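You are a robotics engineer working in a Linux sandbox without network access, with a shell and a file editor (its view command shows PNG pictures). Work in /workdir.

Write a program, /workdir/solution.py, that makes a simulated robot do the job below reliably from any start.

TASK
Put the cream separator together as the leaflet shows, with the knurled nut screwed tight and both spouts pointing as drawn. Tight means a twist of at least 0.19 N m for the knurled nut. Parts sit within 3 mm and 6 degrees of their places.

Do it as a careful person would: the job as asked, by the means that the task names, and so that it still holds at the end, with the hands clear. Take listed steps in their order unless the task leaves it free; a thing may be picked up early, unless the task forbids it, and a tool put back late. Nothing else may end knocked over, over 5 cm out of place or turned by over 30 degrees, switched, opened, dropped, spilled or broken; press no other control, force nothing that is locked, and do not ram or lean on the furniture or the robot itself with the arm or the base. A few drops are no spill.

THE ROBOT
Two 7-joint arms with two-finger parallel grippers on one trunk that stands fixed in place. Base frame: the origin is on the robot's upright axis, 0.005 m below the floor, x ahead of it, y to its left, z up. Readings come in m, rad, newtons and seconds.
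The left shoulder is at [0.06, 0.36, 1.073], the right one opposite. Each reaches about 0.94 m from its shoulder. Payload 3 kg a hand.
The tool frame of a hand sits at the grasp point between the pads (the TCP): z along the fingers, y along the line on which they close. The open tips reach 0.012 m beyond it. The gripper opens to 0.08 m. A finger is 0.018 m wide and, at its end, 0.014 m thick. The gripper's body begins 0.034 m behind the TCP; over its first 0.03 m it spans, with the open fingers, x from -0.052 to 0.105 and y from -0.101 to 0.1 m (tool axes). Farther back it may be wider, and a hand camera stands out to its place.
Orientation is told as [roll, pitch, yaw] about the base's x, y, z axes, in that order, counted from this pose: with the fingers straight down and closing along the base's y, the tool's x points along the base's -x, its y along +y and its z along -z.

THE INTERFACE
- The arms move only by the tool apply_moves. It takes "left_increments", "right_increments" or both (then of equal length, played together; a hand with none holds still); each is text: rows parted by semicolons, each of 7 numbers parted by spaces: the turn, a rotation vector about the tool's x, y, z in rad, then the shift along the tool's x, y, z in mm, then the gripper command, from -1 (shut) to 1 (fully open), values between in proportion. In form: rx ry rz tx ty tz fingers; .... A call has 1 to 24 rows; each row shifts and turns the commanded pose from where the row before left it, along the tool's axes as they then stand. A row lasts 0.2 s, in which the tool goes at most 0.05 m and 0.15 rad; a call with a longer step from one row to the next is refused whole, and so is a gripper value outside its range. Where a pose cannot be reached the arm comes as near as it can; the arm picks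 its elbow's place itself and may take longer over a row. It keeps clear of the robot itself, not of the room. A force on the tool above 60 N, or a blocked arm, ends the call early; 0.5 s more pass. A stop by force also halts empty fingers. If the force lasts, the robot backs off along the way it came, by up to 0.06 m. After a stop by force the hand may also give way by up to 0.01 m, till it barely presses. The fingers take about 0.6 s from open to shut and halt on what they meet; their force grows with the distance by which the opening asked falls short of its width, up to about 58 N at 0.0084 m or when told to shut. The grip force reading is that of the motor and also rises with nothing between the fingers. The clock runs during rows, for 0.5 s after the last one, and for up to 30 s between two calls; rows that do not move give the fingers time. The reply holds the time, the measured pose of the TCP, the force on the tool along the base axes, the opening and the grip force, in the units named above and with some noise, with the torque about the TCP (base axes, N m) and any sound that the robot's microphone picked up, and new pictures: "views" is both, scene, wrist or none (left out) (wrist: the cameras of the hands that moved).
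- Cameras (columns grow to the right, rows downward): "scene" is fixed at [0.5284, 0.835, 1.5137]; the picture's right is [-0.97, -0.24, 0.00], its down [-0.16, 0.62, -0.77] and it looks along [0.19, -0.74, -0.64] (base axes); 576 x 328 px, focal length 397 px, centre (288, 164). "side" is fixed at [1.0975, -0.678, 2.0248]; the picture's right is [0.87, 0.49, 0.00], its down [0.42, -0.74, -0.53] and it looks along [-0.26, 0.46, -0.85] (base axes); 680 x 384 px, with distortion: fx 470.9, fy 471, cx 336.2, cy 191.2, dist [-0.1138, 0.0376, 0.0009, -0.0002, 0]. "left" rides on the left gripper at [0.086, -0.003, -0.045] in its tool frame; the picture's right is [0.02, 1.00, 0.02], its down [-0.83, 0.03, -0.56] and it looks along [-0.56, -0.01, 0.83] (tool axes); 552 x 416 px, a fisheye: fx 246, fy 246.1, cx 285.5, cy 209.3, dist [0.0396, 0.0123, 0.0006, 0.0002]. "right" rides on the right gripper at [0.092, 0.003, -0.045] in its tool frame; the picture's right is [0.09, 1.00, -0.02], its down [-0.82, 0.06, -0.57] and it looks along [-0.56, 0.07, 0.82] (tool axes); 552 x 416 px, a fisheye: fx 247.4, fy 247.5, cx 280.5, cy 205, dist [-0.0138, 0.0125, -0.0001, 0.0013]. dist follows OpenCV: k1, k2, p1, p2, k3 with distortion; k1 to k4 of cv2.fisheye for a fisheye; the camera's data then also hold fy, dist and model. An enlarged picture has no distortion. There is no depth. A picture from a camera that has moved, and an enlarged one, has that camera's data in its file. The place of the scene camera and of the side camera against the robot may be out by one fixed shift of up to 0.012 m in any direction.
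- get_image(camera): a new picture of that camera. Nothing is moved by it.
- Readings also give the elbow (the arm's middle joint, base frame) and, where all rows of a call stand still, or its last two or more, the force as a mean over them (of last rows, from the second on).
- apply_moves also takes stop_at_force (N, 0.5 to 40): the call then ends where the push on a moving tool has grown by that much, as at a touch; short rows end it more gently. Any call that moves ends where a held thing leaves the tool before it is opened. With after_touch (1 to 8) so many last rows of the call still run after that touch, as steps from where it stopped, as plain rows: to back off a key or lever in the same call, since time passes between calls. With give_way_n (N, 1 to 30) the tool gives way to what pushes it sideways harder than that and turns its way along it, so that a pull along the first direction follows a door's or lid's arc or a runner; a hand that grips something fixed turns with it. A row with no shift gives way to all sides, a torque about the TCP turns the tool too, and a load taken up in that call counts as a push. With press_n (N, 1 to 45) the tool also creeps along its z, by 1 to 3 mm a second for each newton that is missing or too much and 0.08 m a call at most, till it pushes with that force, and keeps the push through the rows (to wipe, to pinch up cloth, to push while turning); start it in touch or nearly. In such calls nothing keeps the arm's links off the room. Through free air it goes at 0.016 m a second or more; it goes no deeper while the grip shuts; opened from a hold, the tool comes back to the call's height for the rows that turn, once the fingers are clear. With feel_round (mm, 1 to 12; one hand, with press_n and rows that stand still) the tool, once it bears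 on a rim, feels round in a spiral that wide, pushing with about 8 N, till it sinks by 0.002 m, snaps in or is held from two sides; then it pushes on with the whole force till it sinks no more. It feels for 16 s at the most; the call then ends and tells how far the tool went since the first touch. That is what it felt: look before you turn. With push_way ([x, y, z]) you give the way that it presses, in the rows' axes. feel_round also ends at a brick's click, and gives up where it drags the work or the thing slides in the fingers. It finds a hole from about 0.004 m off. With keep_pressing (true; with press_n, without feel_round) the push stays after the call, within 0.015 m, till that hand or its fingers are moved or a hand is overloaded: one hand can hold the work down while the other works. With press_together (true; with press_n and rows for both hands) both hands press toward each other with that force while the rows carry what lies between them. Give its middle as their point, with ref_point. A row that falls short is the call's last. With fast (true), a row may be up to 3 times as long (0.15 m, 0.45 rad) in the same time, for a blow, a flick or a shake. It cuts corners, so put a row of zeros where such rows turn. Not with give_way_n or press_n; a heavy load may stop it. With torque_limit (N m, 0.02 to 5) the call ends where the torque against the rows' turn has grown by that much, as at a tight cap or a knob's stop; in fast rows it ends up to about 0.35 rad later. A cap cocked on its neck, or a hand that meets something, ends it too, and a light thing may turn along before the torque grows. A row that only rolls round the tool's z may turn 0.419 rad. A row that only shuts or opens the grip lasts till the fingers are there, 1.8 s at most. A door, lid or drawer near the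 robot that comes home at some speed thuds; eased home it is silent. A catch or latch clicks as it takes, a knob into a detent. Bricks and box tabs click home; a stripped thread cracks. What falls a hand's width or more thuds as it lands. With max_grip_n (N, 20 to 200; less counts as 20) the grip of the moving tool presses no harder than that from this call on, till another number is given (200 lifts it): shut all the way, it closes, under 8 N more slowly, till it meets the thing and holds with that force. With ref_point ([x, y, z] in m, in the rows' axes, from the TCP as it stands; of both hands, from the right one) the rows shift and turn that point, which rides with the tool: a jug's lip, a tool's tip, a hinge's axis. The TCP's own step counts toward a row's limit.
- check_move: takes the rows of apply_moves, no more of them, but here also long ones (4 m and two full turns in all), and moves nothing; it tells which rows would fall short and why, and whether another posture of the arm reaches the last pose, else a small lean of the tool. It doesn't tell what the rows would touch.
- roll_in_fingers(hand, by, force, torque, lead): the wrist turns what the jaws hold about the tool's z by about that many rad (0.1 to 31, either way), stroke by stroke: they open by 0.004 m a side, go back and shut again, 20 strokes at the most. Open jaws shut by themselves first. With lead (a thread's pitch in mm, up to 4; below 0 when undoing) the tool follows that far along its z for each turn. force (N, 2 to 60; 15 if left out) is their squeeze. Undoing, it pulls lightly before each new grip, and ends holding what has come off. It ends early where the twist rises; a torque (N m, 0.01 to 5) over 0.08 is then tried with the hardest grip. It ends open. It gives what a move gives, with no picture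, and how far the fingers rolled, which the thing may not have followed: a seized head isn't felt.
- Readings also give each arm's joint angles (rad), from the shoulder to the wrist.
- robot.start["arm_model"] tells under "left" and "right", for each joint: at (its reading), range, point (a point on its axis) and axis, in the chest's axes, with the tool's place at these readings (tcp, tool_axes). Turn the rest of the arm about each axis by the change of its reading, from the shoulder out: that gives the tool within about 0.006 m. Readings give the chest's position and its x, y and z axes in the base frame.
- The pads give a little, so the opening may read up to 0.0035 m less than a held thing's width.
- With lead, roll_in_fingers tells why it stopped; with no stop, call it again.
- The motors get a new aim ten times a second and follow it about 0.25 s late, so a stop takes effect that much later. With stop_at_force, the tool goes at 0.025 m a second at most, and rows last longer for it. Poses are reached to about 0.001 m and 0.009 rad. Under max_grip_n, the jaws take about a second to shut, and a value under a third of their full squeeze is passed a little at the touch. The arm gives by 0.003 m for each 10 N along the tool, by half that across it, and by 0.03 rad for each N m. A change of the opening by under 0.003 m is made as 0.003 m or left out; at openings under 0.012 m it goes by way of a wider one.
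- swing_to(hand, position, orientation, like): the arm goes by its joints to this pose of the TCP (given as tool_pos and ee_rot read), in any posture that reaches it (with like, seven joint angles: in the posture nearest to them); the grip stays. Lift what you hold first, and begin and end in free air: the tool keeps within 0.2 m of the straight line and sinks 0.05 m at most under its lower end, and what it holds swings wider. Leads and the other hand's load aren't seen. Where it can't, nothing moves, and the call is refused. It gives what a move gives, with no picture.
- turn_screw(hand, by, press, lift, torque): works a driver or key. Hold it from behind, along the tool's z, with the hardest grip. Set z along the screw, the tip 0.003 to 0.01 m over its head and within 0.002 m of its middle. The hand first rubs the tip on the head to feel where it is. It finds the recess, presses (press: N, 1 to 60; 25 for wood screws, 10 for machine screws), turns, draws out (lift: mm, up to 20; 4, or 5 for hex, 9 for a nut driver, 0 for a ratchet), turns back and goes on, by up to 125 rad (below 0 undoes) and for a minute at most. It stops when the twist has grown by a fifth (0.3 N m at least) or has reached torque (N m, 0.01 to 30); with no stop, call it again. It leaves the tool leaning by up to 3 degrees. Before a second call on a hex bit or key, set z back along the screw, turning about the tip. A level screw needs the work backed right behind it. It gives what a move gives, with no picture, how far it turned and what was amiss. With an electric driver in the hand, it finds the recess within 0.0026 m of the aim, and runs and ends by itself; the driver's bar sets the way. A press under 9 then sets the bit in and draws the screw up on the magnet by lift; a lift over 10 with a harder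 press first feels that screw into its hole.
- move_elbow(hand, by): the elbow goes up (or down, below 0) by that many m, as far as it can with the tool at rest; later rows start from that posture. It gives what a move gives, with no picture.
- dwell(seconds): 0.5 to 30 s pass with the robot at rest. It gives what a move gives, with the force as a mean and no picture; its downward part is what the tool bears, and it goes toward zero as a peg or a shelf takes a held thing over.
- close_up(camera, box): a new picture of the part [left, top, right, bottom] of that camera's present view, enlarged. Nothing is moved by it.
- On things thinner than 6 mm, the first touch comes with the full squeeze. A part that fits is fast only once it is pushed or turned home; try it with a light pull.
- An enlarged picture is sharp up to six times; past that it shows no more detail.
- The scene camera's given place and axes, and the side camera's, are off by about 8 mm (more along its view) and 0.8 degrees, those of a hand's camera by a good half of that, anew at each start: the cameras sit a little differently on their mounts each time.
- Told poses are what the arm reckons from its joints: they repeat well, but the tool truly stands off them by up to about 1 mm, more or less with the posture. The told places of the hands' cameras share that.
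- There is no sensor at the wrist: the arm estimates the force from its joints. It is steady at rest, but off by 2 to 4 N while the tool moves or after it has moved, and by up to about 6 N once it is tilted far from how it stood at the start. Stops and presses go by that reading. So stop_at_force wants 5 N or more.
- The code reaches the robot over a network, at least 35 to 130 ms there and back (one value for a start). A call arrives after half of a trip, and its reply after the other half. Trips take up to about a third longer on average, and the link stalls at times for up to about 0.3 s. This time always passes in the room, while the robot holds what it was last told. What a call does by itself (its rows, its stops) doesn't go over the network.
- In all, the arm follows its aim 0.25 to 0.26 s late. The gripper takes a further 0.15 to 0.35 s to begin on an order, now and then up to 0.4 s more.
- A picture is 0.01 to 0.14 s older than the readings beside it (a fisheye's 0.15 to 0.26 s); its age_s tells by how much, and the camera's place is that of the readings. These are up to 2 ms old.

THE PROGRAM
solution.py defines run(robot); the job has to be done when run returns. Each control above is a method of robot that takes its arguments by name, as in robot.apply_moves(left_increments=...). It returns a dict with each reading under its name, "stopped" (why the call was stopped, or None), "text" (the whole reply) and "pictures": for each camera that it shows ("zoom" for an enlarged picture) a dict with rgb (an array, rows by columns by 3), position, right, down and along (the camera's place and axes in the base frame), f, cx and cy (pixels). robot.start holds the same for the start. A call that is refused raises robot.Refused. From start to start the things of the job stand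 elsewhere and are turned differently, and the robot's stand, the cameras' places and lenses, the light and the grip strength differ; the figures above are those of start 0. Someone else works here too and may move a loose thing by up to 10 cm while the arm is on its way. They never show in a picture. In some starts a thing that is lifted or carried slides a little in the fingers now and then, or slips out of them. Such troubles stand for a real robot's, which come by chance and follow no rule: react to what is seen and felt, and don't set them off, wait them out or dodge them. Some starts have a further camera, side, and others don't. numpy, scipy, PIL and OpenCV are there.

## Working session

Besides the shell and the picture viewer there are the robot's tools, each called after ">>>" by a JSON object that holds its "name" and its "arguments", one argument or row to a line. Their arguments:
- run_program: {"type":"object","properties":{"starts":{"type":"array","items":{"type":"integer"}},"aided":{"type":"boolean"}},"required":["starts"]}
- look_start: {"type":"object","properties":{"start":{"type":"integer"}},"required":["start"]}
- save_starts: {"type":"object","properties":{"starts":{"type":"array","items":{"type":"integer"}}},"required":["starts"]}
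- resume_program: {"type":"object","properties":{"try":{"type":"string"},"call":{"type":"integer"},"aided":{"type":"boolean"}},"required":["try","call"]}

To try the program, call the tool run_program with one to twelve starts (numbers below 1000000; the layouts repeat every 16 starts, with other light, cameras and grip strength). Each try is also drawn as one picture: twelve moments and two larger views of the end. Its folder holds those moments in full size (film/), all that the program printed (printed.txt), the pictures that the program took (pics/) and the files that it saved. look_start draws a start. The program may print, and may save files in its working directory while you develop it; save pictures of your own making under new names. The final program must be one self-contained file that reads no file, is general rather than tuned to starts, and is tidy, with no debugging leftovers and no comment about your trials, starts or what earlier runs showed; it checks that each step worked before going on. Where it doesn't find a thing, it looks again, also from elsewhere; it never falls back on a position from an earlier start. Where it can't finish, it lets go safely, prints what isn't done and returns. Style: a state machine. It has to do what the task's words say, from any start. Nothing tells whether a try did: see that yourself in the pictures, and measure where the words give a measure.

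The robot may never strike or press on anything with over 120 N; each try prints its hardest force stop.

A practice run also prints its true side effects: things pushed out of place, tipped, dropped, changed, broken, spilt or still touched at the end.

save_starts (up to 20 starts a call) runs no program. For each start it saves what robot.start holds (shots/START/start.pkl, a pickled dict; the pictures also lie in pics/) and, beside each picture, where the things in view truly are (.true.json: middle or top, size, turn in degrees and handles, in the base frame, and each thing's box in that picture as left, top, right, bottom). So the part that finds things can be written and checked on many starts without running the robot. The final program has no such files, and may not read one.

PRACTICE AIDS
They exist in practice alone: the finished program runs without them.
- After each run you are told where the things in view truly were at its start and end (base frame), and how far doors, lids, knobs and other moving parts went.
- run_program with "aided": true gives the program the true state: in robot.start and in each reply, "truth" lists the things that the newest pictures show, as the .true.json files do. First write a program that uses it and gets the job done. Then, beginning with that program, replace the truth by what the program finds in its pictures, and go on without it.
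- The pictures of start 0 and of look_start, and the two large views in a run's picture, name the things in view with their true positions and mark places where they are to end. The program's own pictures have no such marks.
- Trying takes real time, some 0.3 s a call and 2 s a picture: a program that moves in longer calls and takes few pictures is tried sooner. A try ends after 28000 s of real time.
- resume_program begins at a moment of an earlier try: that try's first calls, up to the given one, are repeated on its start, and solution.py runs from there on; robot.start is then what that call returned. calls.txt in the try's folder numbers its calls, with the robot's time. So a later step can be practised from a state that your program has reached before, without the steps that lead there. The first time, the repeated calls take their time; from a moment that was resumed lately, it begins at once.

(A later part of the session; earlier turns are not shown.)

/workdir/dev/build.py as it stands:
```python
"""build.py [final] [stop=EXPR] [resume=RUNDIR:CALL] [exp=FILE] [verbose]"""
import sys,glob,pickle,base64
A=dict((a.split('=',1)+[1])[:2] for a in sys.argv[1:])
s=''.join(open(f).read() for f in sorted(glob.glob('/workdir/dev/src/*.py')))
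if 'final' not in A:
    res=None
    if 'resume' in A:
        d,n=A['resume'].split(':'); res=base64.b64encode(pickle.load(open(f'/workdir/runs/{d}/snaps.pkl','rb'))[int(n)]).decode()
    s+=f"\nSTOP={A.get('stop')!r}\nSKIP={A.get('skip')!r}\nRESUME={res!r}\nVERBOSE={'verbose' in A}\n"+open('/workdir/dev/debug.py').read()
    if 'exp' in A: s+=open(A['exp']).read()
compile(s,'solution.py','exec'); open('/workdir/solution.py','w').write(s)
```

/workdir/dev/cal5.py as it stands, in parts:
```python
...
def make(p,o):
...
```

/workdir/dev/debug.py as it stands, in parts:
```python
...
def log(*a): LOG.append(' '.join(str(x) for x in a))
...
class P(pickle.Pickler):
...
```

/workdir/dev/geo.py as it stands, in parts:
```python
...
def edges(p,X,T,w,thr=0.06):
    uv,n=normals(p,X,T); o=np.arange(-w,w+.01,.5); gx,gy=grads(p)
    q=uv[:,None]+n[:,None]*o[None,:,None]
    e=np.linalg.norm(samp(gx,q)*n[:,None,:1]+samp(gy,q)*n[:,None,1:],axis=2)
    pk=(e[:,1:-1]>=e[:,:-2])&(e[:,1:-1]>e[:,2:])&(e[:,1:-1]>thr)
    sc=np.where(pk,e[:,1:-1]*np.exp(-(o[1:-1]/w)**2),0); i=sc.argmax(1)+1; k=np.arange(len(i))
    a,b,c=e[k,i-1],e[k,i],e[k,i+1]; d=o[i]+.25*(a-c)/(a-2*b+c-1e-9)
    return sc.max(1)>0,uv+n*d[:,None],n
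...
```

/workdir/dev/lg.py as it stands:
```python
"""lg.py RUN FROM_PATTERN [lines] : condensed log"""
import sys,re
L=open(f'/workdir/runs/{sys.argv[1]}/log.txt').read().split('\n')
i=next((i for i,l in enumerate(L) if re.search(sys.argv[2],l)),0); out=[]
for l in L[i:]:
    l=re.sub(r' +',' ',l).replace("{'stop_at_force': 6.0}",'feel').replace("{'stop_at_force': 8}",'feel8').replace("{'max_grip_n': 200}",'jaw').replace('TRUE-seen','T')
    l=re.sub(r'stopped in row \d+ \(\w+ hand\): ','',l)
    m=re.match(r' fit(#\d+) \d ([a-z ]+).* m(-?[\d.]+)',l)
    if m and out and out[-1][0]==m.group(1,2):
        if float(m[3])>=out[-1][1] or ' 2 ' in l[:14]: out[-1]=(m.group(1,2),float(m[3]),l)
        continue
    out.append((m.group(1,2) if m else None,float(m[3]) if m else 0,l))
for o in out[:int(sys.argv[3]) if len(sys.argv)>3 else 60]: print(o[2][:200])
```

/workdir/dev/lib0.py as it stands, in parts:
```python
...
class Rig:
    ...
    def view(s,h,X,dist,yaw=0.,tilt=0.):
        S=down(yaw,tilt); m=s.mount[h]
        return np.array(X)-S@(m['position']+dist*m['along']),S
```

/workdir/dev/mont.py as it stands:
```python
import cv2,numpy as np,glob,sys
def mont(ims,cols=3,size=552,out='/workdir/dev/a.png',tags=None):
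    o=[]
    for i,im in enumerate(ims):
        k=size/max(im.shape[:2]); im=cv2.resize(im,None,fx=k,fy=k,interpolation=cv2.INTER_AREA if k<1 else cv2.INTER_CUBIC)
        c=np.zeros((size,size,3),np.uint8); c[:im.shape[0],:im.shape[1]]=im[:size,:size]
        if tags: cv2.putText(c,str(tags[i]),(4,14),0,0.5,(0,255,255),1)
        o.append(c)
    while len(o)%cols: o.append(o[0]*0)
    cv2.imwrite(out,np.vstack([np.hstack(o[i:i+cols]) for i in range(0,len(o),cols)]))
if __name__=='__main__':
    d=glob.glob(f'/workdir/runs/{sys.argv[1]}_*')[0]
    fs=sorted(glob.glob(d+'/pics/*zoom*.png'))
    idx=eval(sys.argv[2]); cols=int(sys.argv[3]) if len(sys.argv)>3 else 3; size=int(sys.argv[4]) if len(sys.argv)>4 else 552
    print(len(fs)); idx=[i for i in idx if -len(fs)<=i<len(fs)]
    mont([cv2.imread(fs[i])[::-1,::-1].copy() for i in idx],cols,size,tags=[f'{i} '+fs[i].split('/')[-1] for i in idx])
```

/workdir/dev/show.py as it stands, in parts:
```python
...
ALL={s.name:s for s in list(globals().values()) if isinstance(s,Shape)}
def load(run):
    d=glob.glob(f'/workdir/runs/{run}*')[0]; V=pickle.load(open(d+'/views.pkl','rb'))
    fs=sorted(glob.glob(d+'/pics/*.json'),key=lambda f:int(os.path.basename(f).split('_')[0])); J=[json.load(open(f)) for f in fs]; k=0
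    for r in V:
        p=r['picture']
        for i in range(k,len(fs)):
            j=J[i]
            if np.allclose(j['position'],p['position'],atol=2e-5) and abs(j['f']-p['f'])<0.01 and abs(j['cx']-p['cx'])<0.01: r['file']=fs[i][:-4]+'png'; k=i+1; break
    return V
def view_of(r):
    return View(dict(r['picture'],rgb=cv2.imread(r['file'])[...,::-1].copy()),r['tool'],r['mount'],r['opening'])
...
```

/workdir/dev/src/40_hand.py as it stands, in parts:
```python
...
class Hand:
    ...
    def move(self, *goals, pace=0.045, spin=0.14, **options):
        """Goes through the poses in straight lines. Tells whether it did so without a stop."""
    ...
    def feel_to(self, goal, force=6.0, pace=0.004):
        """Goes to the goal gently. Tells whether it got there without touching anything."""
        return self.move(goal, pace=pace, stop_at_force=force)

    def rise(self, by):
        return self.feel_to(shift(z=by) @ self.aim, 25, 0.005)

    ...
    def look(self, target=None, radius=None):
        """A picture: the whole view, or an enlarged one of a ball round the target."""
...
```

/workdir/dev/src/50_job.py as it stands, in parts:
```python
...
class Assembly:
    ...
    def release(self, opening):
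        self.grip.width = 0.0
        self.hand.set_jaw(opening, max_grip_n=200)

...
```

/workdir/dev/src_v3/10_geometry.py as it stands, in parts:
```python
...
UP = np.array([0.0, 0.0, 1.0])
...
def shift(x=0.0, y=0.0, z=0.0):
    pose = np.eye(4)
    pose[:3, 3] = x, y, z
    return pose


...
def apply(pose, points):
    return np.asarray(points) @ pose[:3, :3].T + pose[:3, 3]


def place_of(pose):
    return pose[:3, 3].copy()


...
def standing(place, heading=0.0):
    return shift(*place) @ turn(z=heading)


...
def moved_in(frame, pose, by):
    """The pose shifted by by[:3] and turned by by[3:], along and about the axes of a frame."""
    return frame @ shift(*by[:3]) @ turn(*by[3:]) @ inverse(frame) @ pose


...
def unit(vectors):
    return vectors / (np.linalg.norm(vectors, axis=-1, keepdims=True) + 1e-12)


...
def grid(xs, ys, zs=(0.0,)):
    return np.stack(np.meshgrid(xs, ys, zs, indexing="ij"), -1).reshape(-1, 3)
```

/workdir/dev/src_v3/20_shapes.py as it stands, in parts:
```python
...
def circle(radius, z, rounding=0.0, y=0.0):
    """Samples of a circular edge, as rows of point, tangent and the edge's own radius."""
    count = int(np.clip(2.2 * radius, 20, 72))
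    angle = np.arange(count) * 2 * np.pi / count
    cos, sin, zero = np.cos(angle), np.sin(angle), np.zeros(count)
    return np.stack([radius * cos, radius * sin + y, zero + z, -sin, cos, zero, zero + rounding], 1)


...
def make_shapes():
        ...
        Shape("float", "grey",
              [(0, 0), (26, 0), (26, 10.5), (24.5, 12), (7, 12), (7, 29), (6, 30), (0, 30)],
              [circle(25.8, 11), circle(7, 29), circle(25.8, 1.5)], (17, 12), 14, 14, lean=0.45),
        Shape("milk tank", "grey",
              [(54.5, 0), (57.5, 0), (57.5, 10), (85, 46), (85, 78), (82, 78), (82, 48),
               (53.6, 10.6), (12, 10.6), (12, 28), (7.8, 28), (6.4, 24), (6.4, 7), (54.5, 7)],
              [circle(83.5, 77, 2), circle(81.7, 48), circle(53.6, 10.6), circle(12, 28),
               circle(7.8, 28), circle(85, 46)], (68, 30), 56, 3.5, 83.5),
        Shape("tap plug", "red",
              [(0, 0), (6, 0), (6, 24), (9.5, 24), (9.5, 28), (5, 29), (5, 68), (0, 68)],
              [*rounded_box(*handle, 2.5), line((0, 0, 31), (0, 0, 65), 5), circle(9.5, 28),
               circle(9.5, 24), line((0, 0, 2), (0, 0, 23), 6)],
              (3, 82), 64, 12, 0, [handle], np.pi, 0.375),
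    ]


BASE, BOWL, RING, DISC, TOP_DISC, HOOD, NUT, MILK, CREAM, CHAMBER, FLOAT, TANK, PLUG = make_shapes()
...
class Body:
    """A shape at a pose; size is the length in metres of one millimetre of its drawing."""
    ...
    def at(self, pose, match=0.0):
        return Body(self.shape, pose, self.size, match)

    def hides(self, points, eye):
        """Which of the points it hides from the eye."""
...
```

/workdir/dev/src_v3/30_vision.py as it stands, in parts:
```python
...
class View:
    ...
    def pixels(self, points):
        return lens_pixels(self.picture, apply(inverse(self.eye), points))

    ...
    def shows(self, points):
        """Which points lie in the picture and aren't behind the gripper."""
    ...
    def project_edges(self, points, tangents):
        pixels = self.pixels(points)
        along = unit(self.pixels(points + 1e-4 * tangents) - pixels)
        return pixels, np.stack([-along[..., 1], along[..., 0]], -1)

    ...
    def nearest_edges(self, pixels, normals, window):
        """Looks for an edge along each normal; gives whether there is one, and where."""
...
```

View /workdir/dev/a.png

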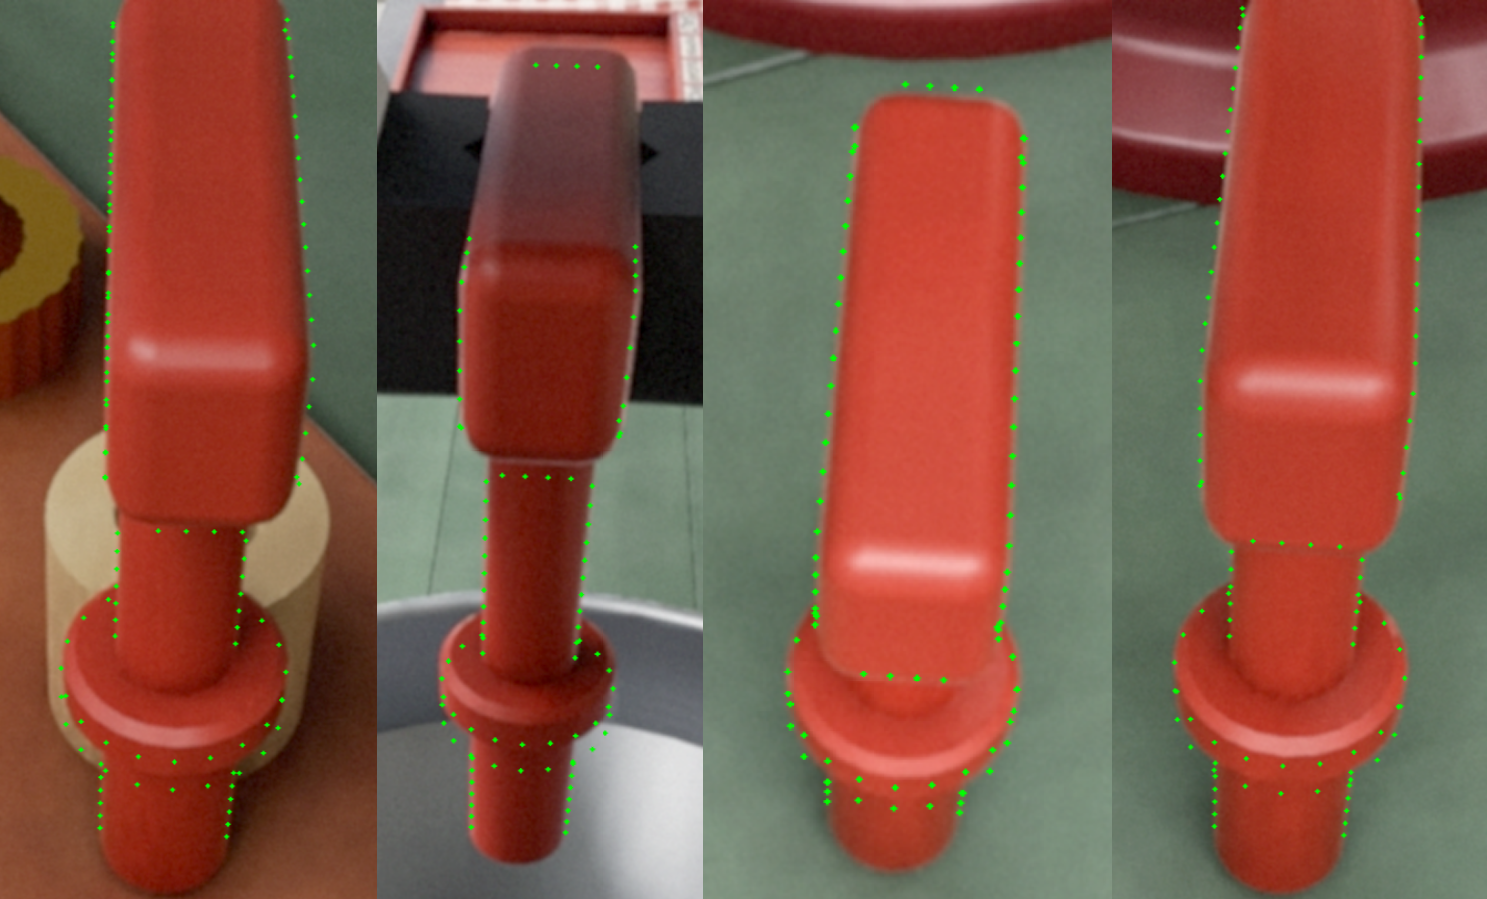

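```bash
cd /workdir/dev; python3 lg.py 032_start0 "#239" 40 | tail -12; cat > fitshape.py <<'EOF'
from show import *
from scipy.optimize import least_squares
import dataclasses
def pts(view,shape,pose,size,edges):
    S=np.vstack(edges); eye=place_of(view.eye); p=apply(pose,S[:,:3]*size); t=S[:,3:6]@pose[:3,:3].T
    b=unit(np.cross(t,eye-p))*S[:,6:]*size; rd=S[:,6]>0; idx=np.concatenate([[i]*len(e) for i,e in enumerate(edges)])
    return np.vstack([p+b,(p-b)[rd]]),np.vstack([t,t[rd]]),np.r_[idx,idx[rd]]
def groups(runs,name,states=('approach','check','line_up')):
    G=[]
    for run in runs:
        last=None
        for r in load(run):
            fs=[f for f in r['fits'] if f[0]==name]
            if r['state'] not in states or not fs or 'file' not in r or r['part'][0]!=name: continue
            f=fs[-1]; b=Body(ALL[name],f[1],f[2]); ts=[t for t in r['truth'] if t['name']==name]
            if not ts: continue
            t=min(ts,key=lambda t:np.linalg.norm(t['centre']-b.middle)); C=np.array(t['centre'])
            if 'spout' in name: C=C-33.8*b.size*np.array([np.cos(np.radians(t['yaw'])),np.sin(np.radians(t['yaw'])),0])
            if np.linalg.norm(C-b.middle)>0.007 or f[3]<0.3 or t.get('tilt',0)>3: continue
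            b=b.at(shift(*(C-b.middle))@b.pose); ot=[Body(ALL[n],p,f[2]) for n,p in f[4]]
            key=(r['state'],tuple(t['centre']),r['side'])
            if key==last: G[-1][1].append(view_of(r))
            else: G.append([b,[view_of(r)],ot,(run,r['n'],r['state'])])
            last=key
    return G
def fit(G,make,p0,sig,rounds=(6,4,3,2.5,2)):
    names=list(p0); p=np.array([p0[k] for k in names],float); P0=p.copy(); D=np.zeros((len(G),6))
    def pose(g,d): return moved_in(shift(*g[0].middle),g[0].pose,d*[1e-3,1e-3,1e-3,.01,.01,.01])
    for w in rounds:
        sh=make(**dict(zip(names,p))); obs=[]
        for gi,g in enumerate(G):
            for v in g[1]:
                b=Body(sh,pose(g,D[gi]),g[0].size); P,T,I=pts(v,sh,b.pose,b.size,sh.edges); seen=v.shows(P)
                for bl in (b,*g[2]): seen[seen]=~bl.hides(P[seen],place_of(v.eye))
                px,n=v.project_edges(P[seen],T[seen]); ok,q=v.nearest_edges(px,n,w)
                obs.append((gi,v,np.flatnonzero(seen)[ok],q[ok],n[ok],I[seen],ok))
        def res(x):
            e=make(**dict(zip(names,x[:len(p)]))).edges; d=x[len(p):].reshape(-1,6); out=[]
            for gi,v,i,q,n,_,_ in obs: out.append(((v.pixels(pts(v,None,pose(G[gi],d[gi]),G[gi][0].size,e)[0][i])-q)*n).sum(1))
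            out=np.concatenate(out); out=np.sign(out)*np.sqrt(np.log1p((out/.8)**2))*0.5
            return np.r_[out,(x[:len(p)]-P0)/sig,(d/np.array([[.7,.7,.7,2 if g[3][2]=='line_up' else .5,2 if g[3][2]=='line_up' else .5,3] for g in G])).ravel()]
        x=least_squares(res,np.r_[p,D.ravel()],max_nfev=5,diff_step=None).x; p=x[:len(p)]; D=x[len(p):].reshape(-1,6)
    print({k:round(float(v),2) for k,v in zip(names,p)})
    I=np.concatenate([o[5] for o in obs]); ok=np.concatenate([o[6] for o in obs]); print('found',[(int(i),int((I==i).sum()),round(float(ok[I==i].mean()),2)) for i in np.unique(I)])
    for g,d in zip(G,D): print(g[3],np.round(d[:3],1),end=' ')
    print()
EOF
cat > t7.py <<'EOF'
from fitshape import *
def plug(hx,hy,h0,h1,rr,rs,rc,c0,c1,rf,rf0,f0):
    handle=(-hx,-hy,h0),(hx,hy,h1)
    cs=grid(*zip(np.add(handle[0],rr),np.subtract(handle[1],rr)))
    def L(a,b,r,n):
        a,b=np.array(a,float),np.array(b,float); return np.hstack([a+(np.arange(n)[:,None]+.5)/n*(b-a),np.tile([*unit(b-a),r],(n,1))])
    box=np.vstack([L(a,b,rr,12 if a[0]!=b[0] else 5) for a,b in product(cs,cs) if (a!=b).sum()==1 and (b>=a).all()])
    return dataclasses.replace(PLUG,profile=[(0,0),(5,0),(5.6,2),(5.6,c0),(9.2,c0),(9.2,c1),(5,c1+1),(5,68),(0,68)],edges=[box,L((0,0,32),(0,0,65),rs,16),circle(9.5,c0)*[rc/9.5,rc/9.5,1,1,1,1,1],circle(9.5,c1)*[rc/9.5,rc/9.5,1,1,1,1,1],L((0,0,4),(0,0,24),rf,10),circle(rf0,f0)],boxes=[handle])
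fit(groups(['032_start0'],'tap plug'),plug,dict(hx=20,hy=6,h0=66,h1=82,rr=2.5,rs=5,rc=9.5,c0=26,c1=29,rf=5.8,rf0=5.8,f0=2),np.array([.05,.1,.5,.05,.5,.5,.3,1.5,1.5,.5,.5,2]))
def fl(r,z,z0,rk,zk):
    return dataclasses.replace(FLOAT,edges=[circle(25.8,z)*[r/25.8,r/25.8,1,1,1,1,1],circle(rk,zk),circle(25.8,z0)*[r/25.8,r/25.8,1,1,1,1,1]])
fit(groups(['032_start0','032_start1/','032_start10'],'float'),fl,dict(r=25.8,z=11,z0=1.5,rk=7,zk=29),np.ones(5))
EOF
sed -i "s#glob.glob(f'/workdir/runs/{run}\*')\[0\]#sorted(glob.glob(f'/workdir/runs/{run.rstrip(\"/\")}*'))[0]#" show.py; time python3 t7.py
```

```text
 fit#250 1 milk tank [726.7 -2.3 927.1] h-31.6 t0.0 m0.03 T [-1.7 -3.7 99. ] yaw -117.0 tilt 0 z [1.026, 1.104]
 in hand: shift [-4.3 0.5 1.1] turn [-0.6 -2.1 -0.3]
@250 t439 r479 lower tap plug right
 #256 feel [ 726. -3.8 1008.6] F [1.8, -0.1, 0.6] Tz 0.31 o 0.012 35.0 touch
@256 t452 r492 let_go tap plug right
 #257 jaw [ 726. -3.7 1008.9] F [1.6, -0.1, 2.7] Tz 0.31 o 0.0239 0.1 
 #258 {'stop_at_force': 25} [ 726. -4. 1059.] F [0.6, 0.6, 0.4] Tz 0.28 o 0.0239 0.1 
@258 t455 r496 check tap plug right
 fit#260 1 tap plug [726.5 -3.8 929. ] h87.7 t1.3 m0.61 T [ 0.9 -3.1 4.1] yaw -92.0 tilt 1 z [0.933, 1.016]
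@260 t456 r499 choose right
@260 t456 r499 finish right

{'hx': 19.99, 'hy': 5.88, 'h0': 66.16, 'h1': 81.99, 'rr': 3.05, 'rs': 4.78, 'rc': 9.38, 'c0': 26.21, 'c1': 30.02, 'rf': 5.82, 'rf0': 5.85, 'f0': 2.18}
found [(0, 429, 0.92), (1, 149, 0.96), (2, 112, 0.92), (3, 162, 0.92), (4, 120, 0.82), (5, 117, 0.9)]
('032_start0', 195, 'approach') [-0.2 -0.4  0.3] ('032_start0', 204, 'line_up') [-0.6 -0.8  0.1] ('032_start0', 212, 'line_up') [-0.5  0.4 -0.6] ('032_start0', 222, 'line_up') [-0.   0.3 -0.4] ('032_start0', 232, 'approach') [-0.1  0.  -0.4] ('032_start0', 241, 'line_up') [-0.5  0.2 -0.3] ('032_start0', 249, 'line_up') [-0.2  0.2  0.3] ('032_start0', 260, 'check') [-0.5 -0.4 -0.3] 
{'r': 25.86, 'z': 11.32, 'z0': 2.23, 'rk': 6.94, 'zk': 29.27}
found [(0, 1469, 0.77), (1, 533, 0.91), (2, 645, 0.85)]
('032_start0', 151, 'approach') [-0.4  0.3  0.2] ('032_start0', 159, 'line_up') [ 0.1  0.  -0. ] ('032_start0', 170, 'check') [0.4 0.2 0.4] ('032_start1/', 172, 'approach') [-0.2 -0.5  0.8] ('032_start1/', 181, 'line_up') [ 0.1 -0.8  0. ] ('032_start1/', 189, 'check') [-0.2 -0.5  0.3] ('032_start10', 178, 'approach') [-0.7 -0.3 -0.2] ('032_start10', 187, 'line_up') [-0.2 -0.  -0.5] ('032_start10', 196, 'check') [-0.1 -0.  -0.4] 
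real	0m12.483s
user	0m15.882s
sys	0m0.287s
```

View /workdir/runs/032_start0/film.png

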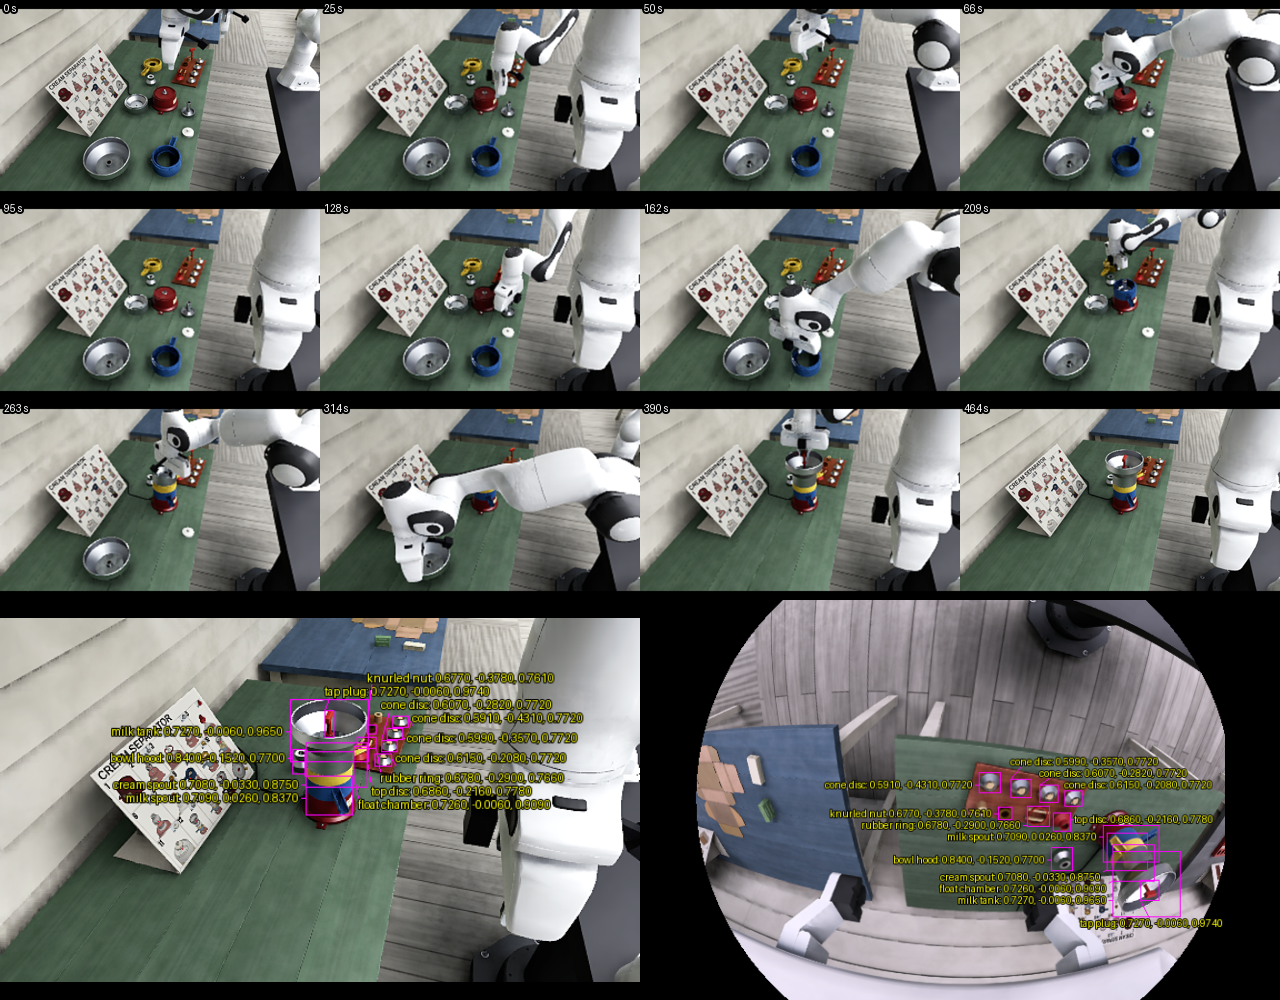

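```bash
cd /workdir/dev && cat > x4.py <<'EOF'
def experiment(job, spy):
    hand=job.hand
    def plug(tag):
        hand.look(place_of(job.goal)+UP*0.21,0.04)
        log('PLUG',tag,[(t['centre'],t['tilt'],t['yaw'],t['foot_top_z']) for t in spy.last if t['name'] in('tap plug','milk tank','float')])
    plug('touch'); a=hand.aim
    hand.feel_to(shift(z=-0.008)@a,15,0.002); plug('15')
    hand.move(*[hand.aim]*8,press_n=30); plug('30')
    hand.aim=hand.pose
    job.release(0.024); hand.rise(0.06)
    job.view_of(place_of(job.goal)+UP*0.215,0.2,0.03,0,0.3)
    b=standing(place_of(job.built[0].pose),job.heading)
    for y in (0.0,0.08): job.view_of(place_of(b@shift(0.28,y,0.04)),0.25,0.06)
EOF
python3 build.py resume=032_start0:256 exp=x4.py
```

```text
(no output)
```

>>> {"name": "resume_program", "arguments": {
  "try": "032_start0",
  "call": 256,
  "aided": true
}}

```text
start 0: the program ran to its end; ended at 468 s after 10 calls; force stops 0; side effects: sep tank is still touched; picture: runs/033_start0/film.png
truly, at the start (base frame, m): bowl bottom middle [0.596, 0.047, 0.782], turned -91.0 degrees; rubber ring middle [0.678, -0.29, 0.766]; cone disc middle [0.615, -0.208, 0.772], turned -163.0 degrees; cone disc middle [0.607, -0.282, 0.772], turned -16.0 degrees; cone disc middle [0.599, -0.357, 0.772], turned -140.0 degrees; cone disc middle [0.591, -0.431, 0.772], turned -45.0 degrees; top disc middle [0.686, -0.216, 0.778], turned -99.0 degrees; bowl hood middle [0.84, -0.152, 0.77], turned -92.0 degrees; milk spout middle [0.634, 0.315, 0.771], turned -94.0 degrees; cream spout middle [0.887, -0.294, 0.763], turned 75.0 degrees; float chamber middle [0.856, 0.061, 0.768], turned -142.0 degrees; float middle [0.578, 0.174, 0.76],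 turned -109.0 degrees; milk tank middle [0.849, 0.412, 0.784], turned -86.0 degrees; tap plug middle [0.648, -0.453, 0.796], turned -130.0 degrees; knurled nut middle [0.677, -0.378, 0.761], turned 103.0 degrees; drying board middle [0.639, -0.323, 0.763], turned -96.0 degrees
truly, at the end (base frame, m): bowl bottom middle [0.725, -0.003, 0.854], turned -92.0 degrees; rubber ring middle [0.678, -0.29, 0.766]; cone disc middle [0.615, -0.208, 0.772], turned -163.0 degrees; cone disc middle [0.607, -0.282, 0.772], turned -16.0 degrees; cone disc middle [0.599, -0.357, 0.772], turned -140.0 degrees; cone disc middle [0.591, -0.431, 0.772], turned -45.0 degrees; top disc middle [0.686, -0.216, 0.778], turned -99.0 degrees; bowl hood middle [0.84, -0.152, 0.77], turned -92.0 degrees; milk spout middle [0.708, 0.027, 0.837], turned 119.0 degrees; cream spout middle [0.706, -0.031, 0.875], turned -123.0 degrees; float chamber middle [0.723, -0.002, 0.909], turned -142.0 degrees; float middle [0.722, -0.001, 0.914], turned -113.0 degrees; milk tank middle [0.722, -0.002, 0.967], turned -120.0 degrees; tap plug middle [0.722, -0.002, 0.973], turned -95.0 degrees; knurled nut middle [0.677, -0.378, 0.761], turned 103.0 degrees; leaflet middle [1.069, 0.094, 0.868], turned -94.0 degrees
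tate'] = 'exp'; experiment(job, spy)
                                                        ~~~~~~~~~~^^^^^^^^^^
  File "solution.py", line 1672, in experiment
    for y in (0.0,0.08): job.view_of(place_of(b@shift(0.28,y,0.04)),0.25,0.06)
                         ~~~~~~~~~~~^^^^^^^^^^^^^^^^^^^^^^^^^^^^^^^^^^^^^^^^^^
  File "solution.py", line 1039, in view_of
    self.travel(next((tool for tool in poses if hand.strain(tool) < 0.6), poses[-1]))
    ~~~~~~~~~~~^^^^^^^^^^^^^^^^^^^^^^^^^^^^^^^^^^^^^^^^^^^^^^^^^^^^^^^^^^^^^^^^^^^^^^
  File "solution.py", line 1030, in travel
    raise Setback(f"the {hand.side} arm was stopped on its way")
<run_path>.Setback: the right arm was stopped on its way

done 14, real 42 s
```

```bash
cd /workdir/dev && cut -c1-220 /workdir/runs/033*/log.txt | tr -s ' '; python3 show.py 033 "range(262,300)" 3 520 raw
```

```text
PLUG touch [([0.725, -0.005, 0.914], 0, -111.0, [0.899, 0.929]), ([0.727, -0.007, 0.965], 0, -118.0, [0.926, 1.004]), ([0.726, -0.006, 0.974], 1, -92.0, [0.933, 1.016])]
 #258 {'stop_at_force': 15} [ 725.9 -3.9 1006.1] F [1.5, 0.0, 9.2] Tz 0.08 o 0.012 35.2 
PLUG 15 [([0.725, -0.005, 0.914], 0, -111.0, [0.899, 0.929]), ([0.727, -0.006, 0.965], 0, -118.0, [0.926, 1.004]), ([0.727, -0.006, 0.971], 1, -92.0, [0.93, 1.013])]
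 #260 {'press_n': 30} [ 726.8 -3.7 1005.8] F [0.9, -3.1, 27.7] Tz 0.18 o 0.012 35.0 
PLUG 30 [([0.725, -0.005, 0.914], 0, -111.0, [0.899, 0.929]), ([0.727, -0.006, 0.965], 0, -118.0, [0.926, 1.004]), ([0.727, -0.006, 0.971], 1, -92.0, [0.93, 1.013])]
 #262 {'max_grip_n': 200} [ 727.9 -3.6 1005.7] F [0.7, -0.8, 1.1] Tz 0.09 o 0.0239 0.0 
 #263 {'stop_at_force': 25} [ 726.3 -2.9 1048. ] F [1.2, -0.9, -1.2] Tz 0.11 o 0.0239 0.0 
 #266 {} [897.6 -65.7 919.4] F [2.9, -1.4, 0.4] Tz 0.19 o 0.0798 0.0 the right forearm leant on something, up to 24 N | stopped in row 13 (right hand): the arm was blocked (forearm on something outside); the comman
Traceback (most recent call last):
 File "solution.py", line 1652, in run
 if 'experiment' in globals(): CUR['state'] = 'exp'; experiment(job, spy)
 ~~~~~~~~~~^^^^^^^^^^
 File "solution.py", line 1672, in experiment
 for y in (0.0,0.08): job.view_of(place_of(b@shift(0.28,y,0.04)),0.25,0.06)
 ~~~~~~~~~~~^^^^^^^^^^^^^^^^^^^^^^^^^^^^^^^^^^^^^^^^^^
 File "solution.py", line 1039, in view_of
 self.travel(next((tool for tool in poses if hand.strain(tool) < 0.6), poses[-1]))
 ~~~~~~~~~~~^^^^^^^^^^^^^^^^^^^^^^^^^^^^^^^^^^^^^^^^^^^^^^^^^^^^^^^^^^^^^^^^^^^^^^
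 File "solution.py", line 1030, in travel
 raise Setback(f"the {hand.side} arm was stopped on its way")
<run_path>.Setback: the right arm was stopped on its way
```

View /workdir/dev/a.png

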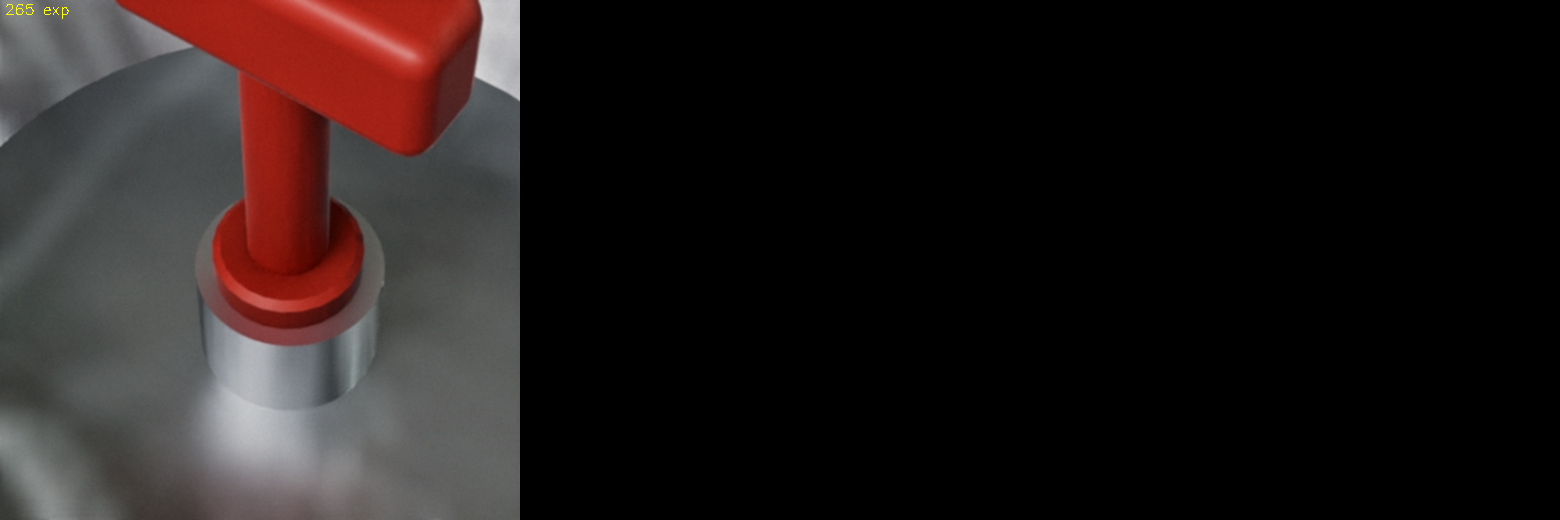

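```bash
cd /workdir/dev; cat > t8.py <<'EOF'
from fitshape import *
import sys
runs=['032_start0','032_start1/','032_start10','032_start4','023_start0','023_start7']
if len(sys.argv)>2: runs=[os.path.basename(d)+'/' for d in sorted(glob.glob('/workdir/runs/'+sys.argv[2]+'*'))][:7]
for sh in eval(sys.argv[1]):
    circ=[i for i,e in enumerate(sh.edges) if np.ptp(e[:,2])<1e-6 and np.ptp(np.hypot(e[:,0],e[:,1]))<1e-6]
    p0={}
    for i in circ: p0['r%d'%i]=sh.edges[i][0,0]; p0['z%d'%i]=sh.edges[i][0,2]
    def make(**p):
        E=list(sh.edges)
        for i in circ: E[i]=E[i].copy(); E[i][:,:2]*=p['r%d'%i]/p0['r%d'%i]; E[i][:,2]=p['z%d'%i]
        prof=[next(((p['r%d'%i],p['z%d'%i]) for i in circ if np.hypot(r-p0['r%d'%i],z-p0['z%d'%i])<.4),(r,z)) for r,z in sh.profile]
        return dataclasses.replace(sh,edges=E,profile=prof)
    G=groups(runs,sh.name)[:22]; print(sh.name,len(G),[float(v) for v in p0.values()])
    import io,contextlib; f=io.StringIO()
    with contextlib.redirect_stdout(f): fit(G,make,p0,np.array([0.05 if k[0]=='z' and v in(0,sh.height) else 1 for k,v in p0.items()]))
    print('\n'.join(f.getvalue().split('\n')[:2]).replace("'",''))
EOF
time python3 t8.py "BOWL,MILK,CREAM,CHAMBER,TANK"
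```

```text
bowl bottom 18 [5.8, 74.0, 8.8, 74.0, 33.0, 18.0, 30.0, 18.0, 24.0, 8.4]
{r0: 5.8, z0: 74.0, r1: 8.76, z1: 74.02, r2: 32.93, z2: 17.3, r3: 29.8, z3: 17.27, r4: 23.86, z4: 8.32}
found [(0, 460, 0.99), (1, 470, 0.93), (2, 1480, 0.98), (3, 1355, 0.9), (4, 958, 0.94), (5, 660, 0.87)]
milk spout 12 [57.5, 46.0, 52.0, 52.0, 49.0, 52.0, 38.0, 33.0, 35.0, 31.0, 57.5, 0.0]
{r0: 57.46, z0: 46.02, r1: 52.15, z1: 52.03, r2: 49.2, z2: 51.97, r3: 38.1, z3: 33.36, r4: 35.29, z4: 30.82, r5: 57.4, z5: 0.0}
found [(0, 790, 0.91), (1, 1062, 0.84), (2, 1037, 0.99), (3, 963, 0.93), (4, 999, 0.91), (5, 366, 0.91), (6, 423, 0.98), (7, 416, 0.96), (8, 82, 0.95), (9, 67, 0.97)]
cream spout 11 [57.5, 30.0, 52.0, 36.0, 49.0, 36.0, 20.0, 19.6, 57.5, 0.0]
{r0: 57.4, z0: 30.04, r1: 52.15, z1: 36.06, r2: 49.04, z2: 35.93, r3: 20.48, z3: 20.94, r4: 57.38, z4: -0.0}
found [(0, 780, 0.9), (1, 1018, 0.81), (2, 996, 0.97), (3, 660, 0.9), (4, 349, 0.97), (5, 399, 0.95), (6, 434, 0.97), (7, 63, 0.94), (8, 116, 0.95)]
float chamber 10 [57.5, 40.0, 52.0, 46.0, 49.0, 46.0, 49.0, 38.0, 30.6, 24.0, 4.0, 13.4]
{r0: 57.69, z0: 40.01, r1: 52.24, z1: 46.02, r2: 49.54, z2: 45.98, r3: 49.58, z3: 37.99, r4: 31.02, z4: 23.87, r5: 3.81, z5: 12.91}
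found [(0, 635, 0.99), (1, 923, 0.88), (2, 915, 0.97), (3, 565, 0.98), (4, 898, 0.91), (5, 280, 1.0)]
milk tank 3 [83.5, 77.0, 81.7, 48.0, 53.6, 10.6, 12.0, 28.0, 7.8, 28.0, 85.0, 46.0]
{r0: 83.75, z0: 77.2, r1: 81.56, z1: 49.08, r2: 53.57, z2: 11.87, r3: 12.06, z3: 28.83, r4: 7.85, z4: 28.74, r5: 85.11, z5: 47.93}
found [(0, 348, 0.9), (1, 173, 0.99), (2, 253, 0.92), (3, 104, 0.97), (4, 80, 1.0), (5, 73, 0.96)]
real	0m37.906s
user	0m51.001s
sys	0m0.293s
```

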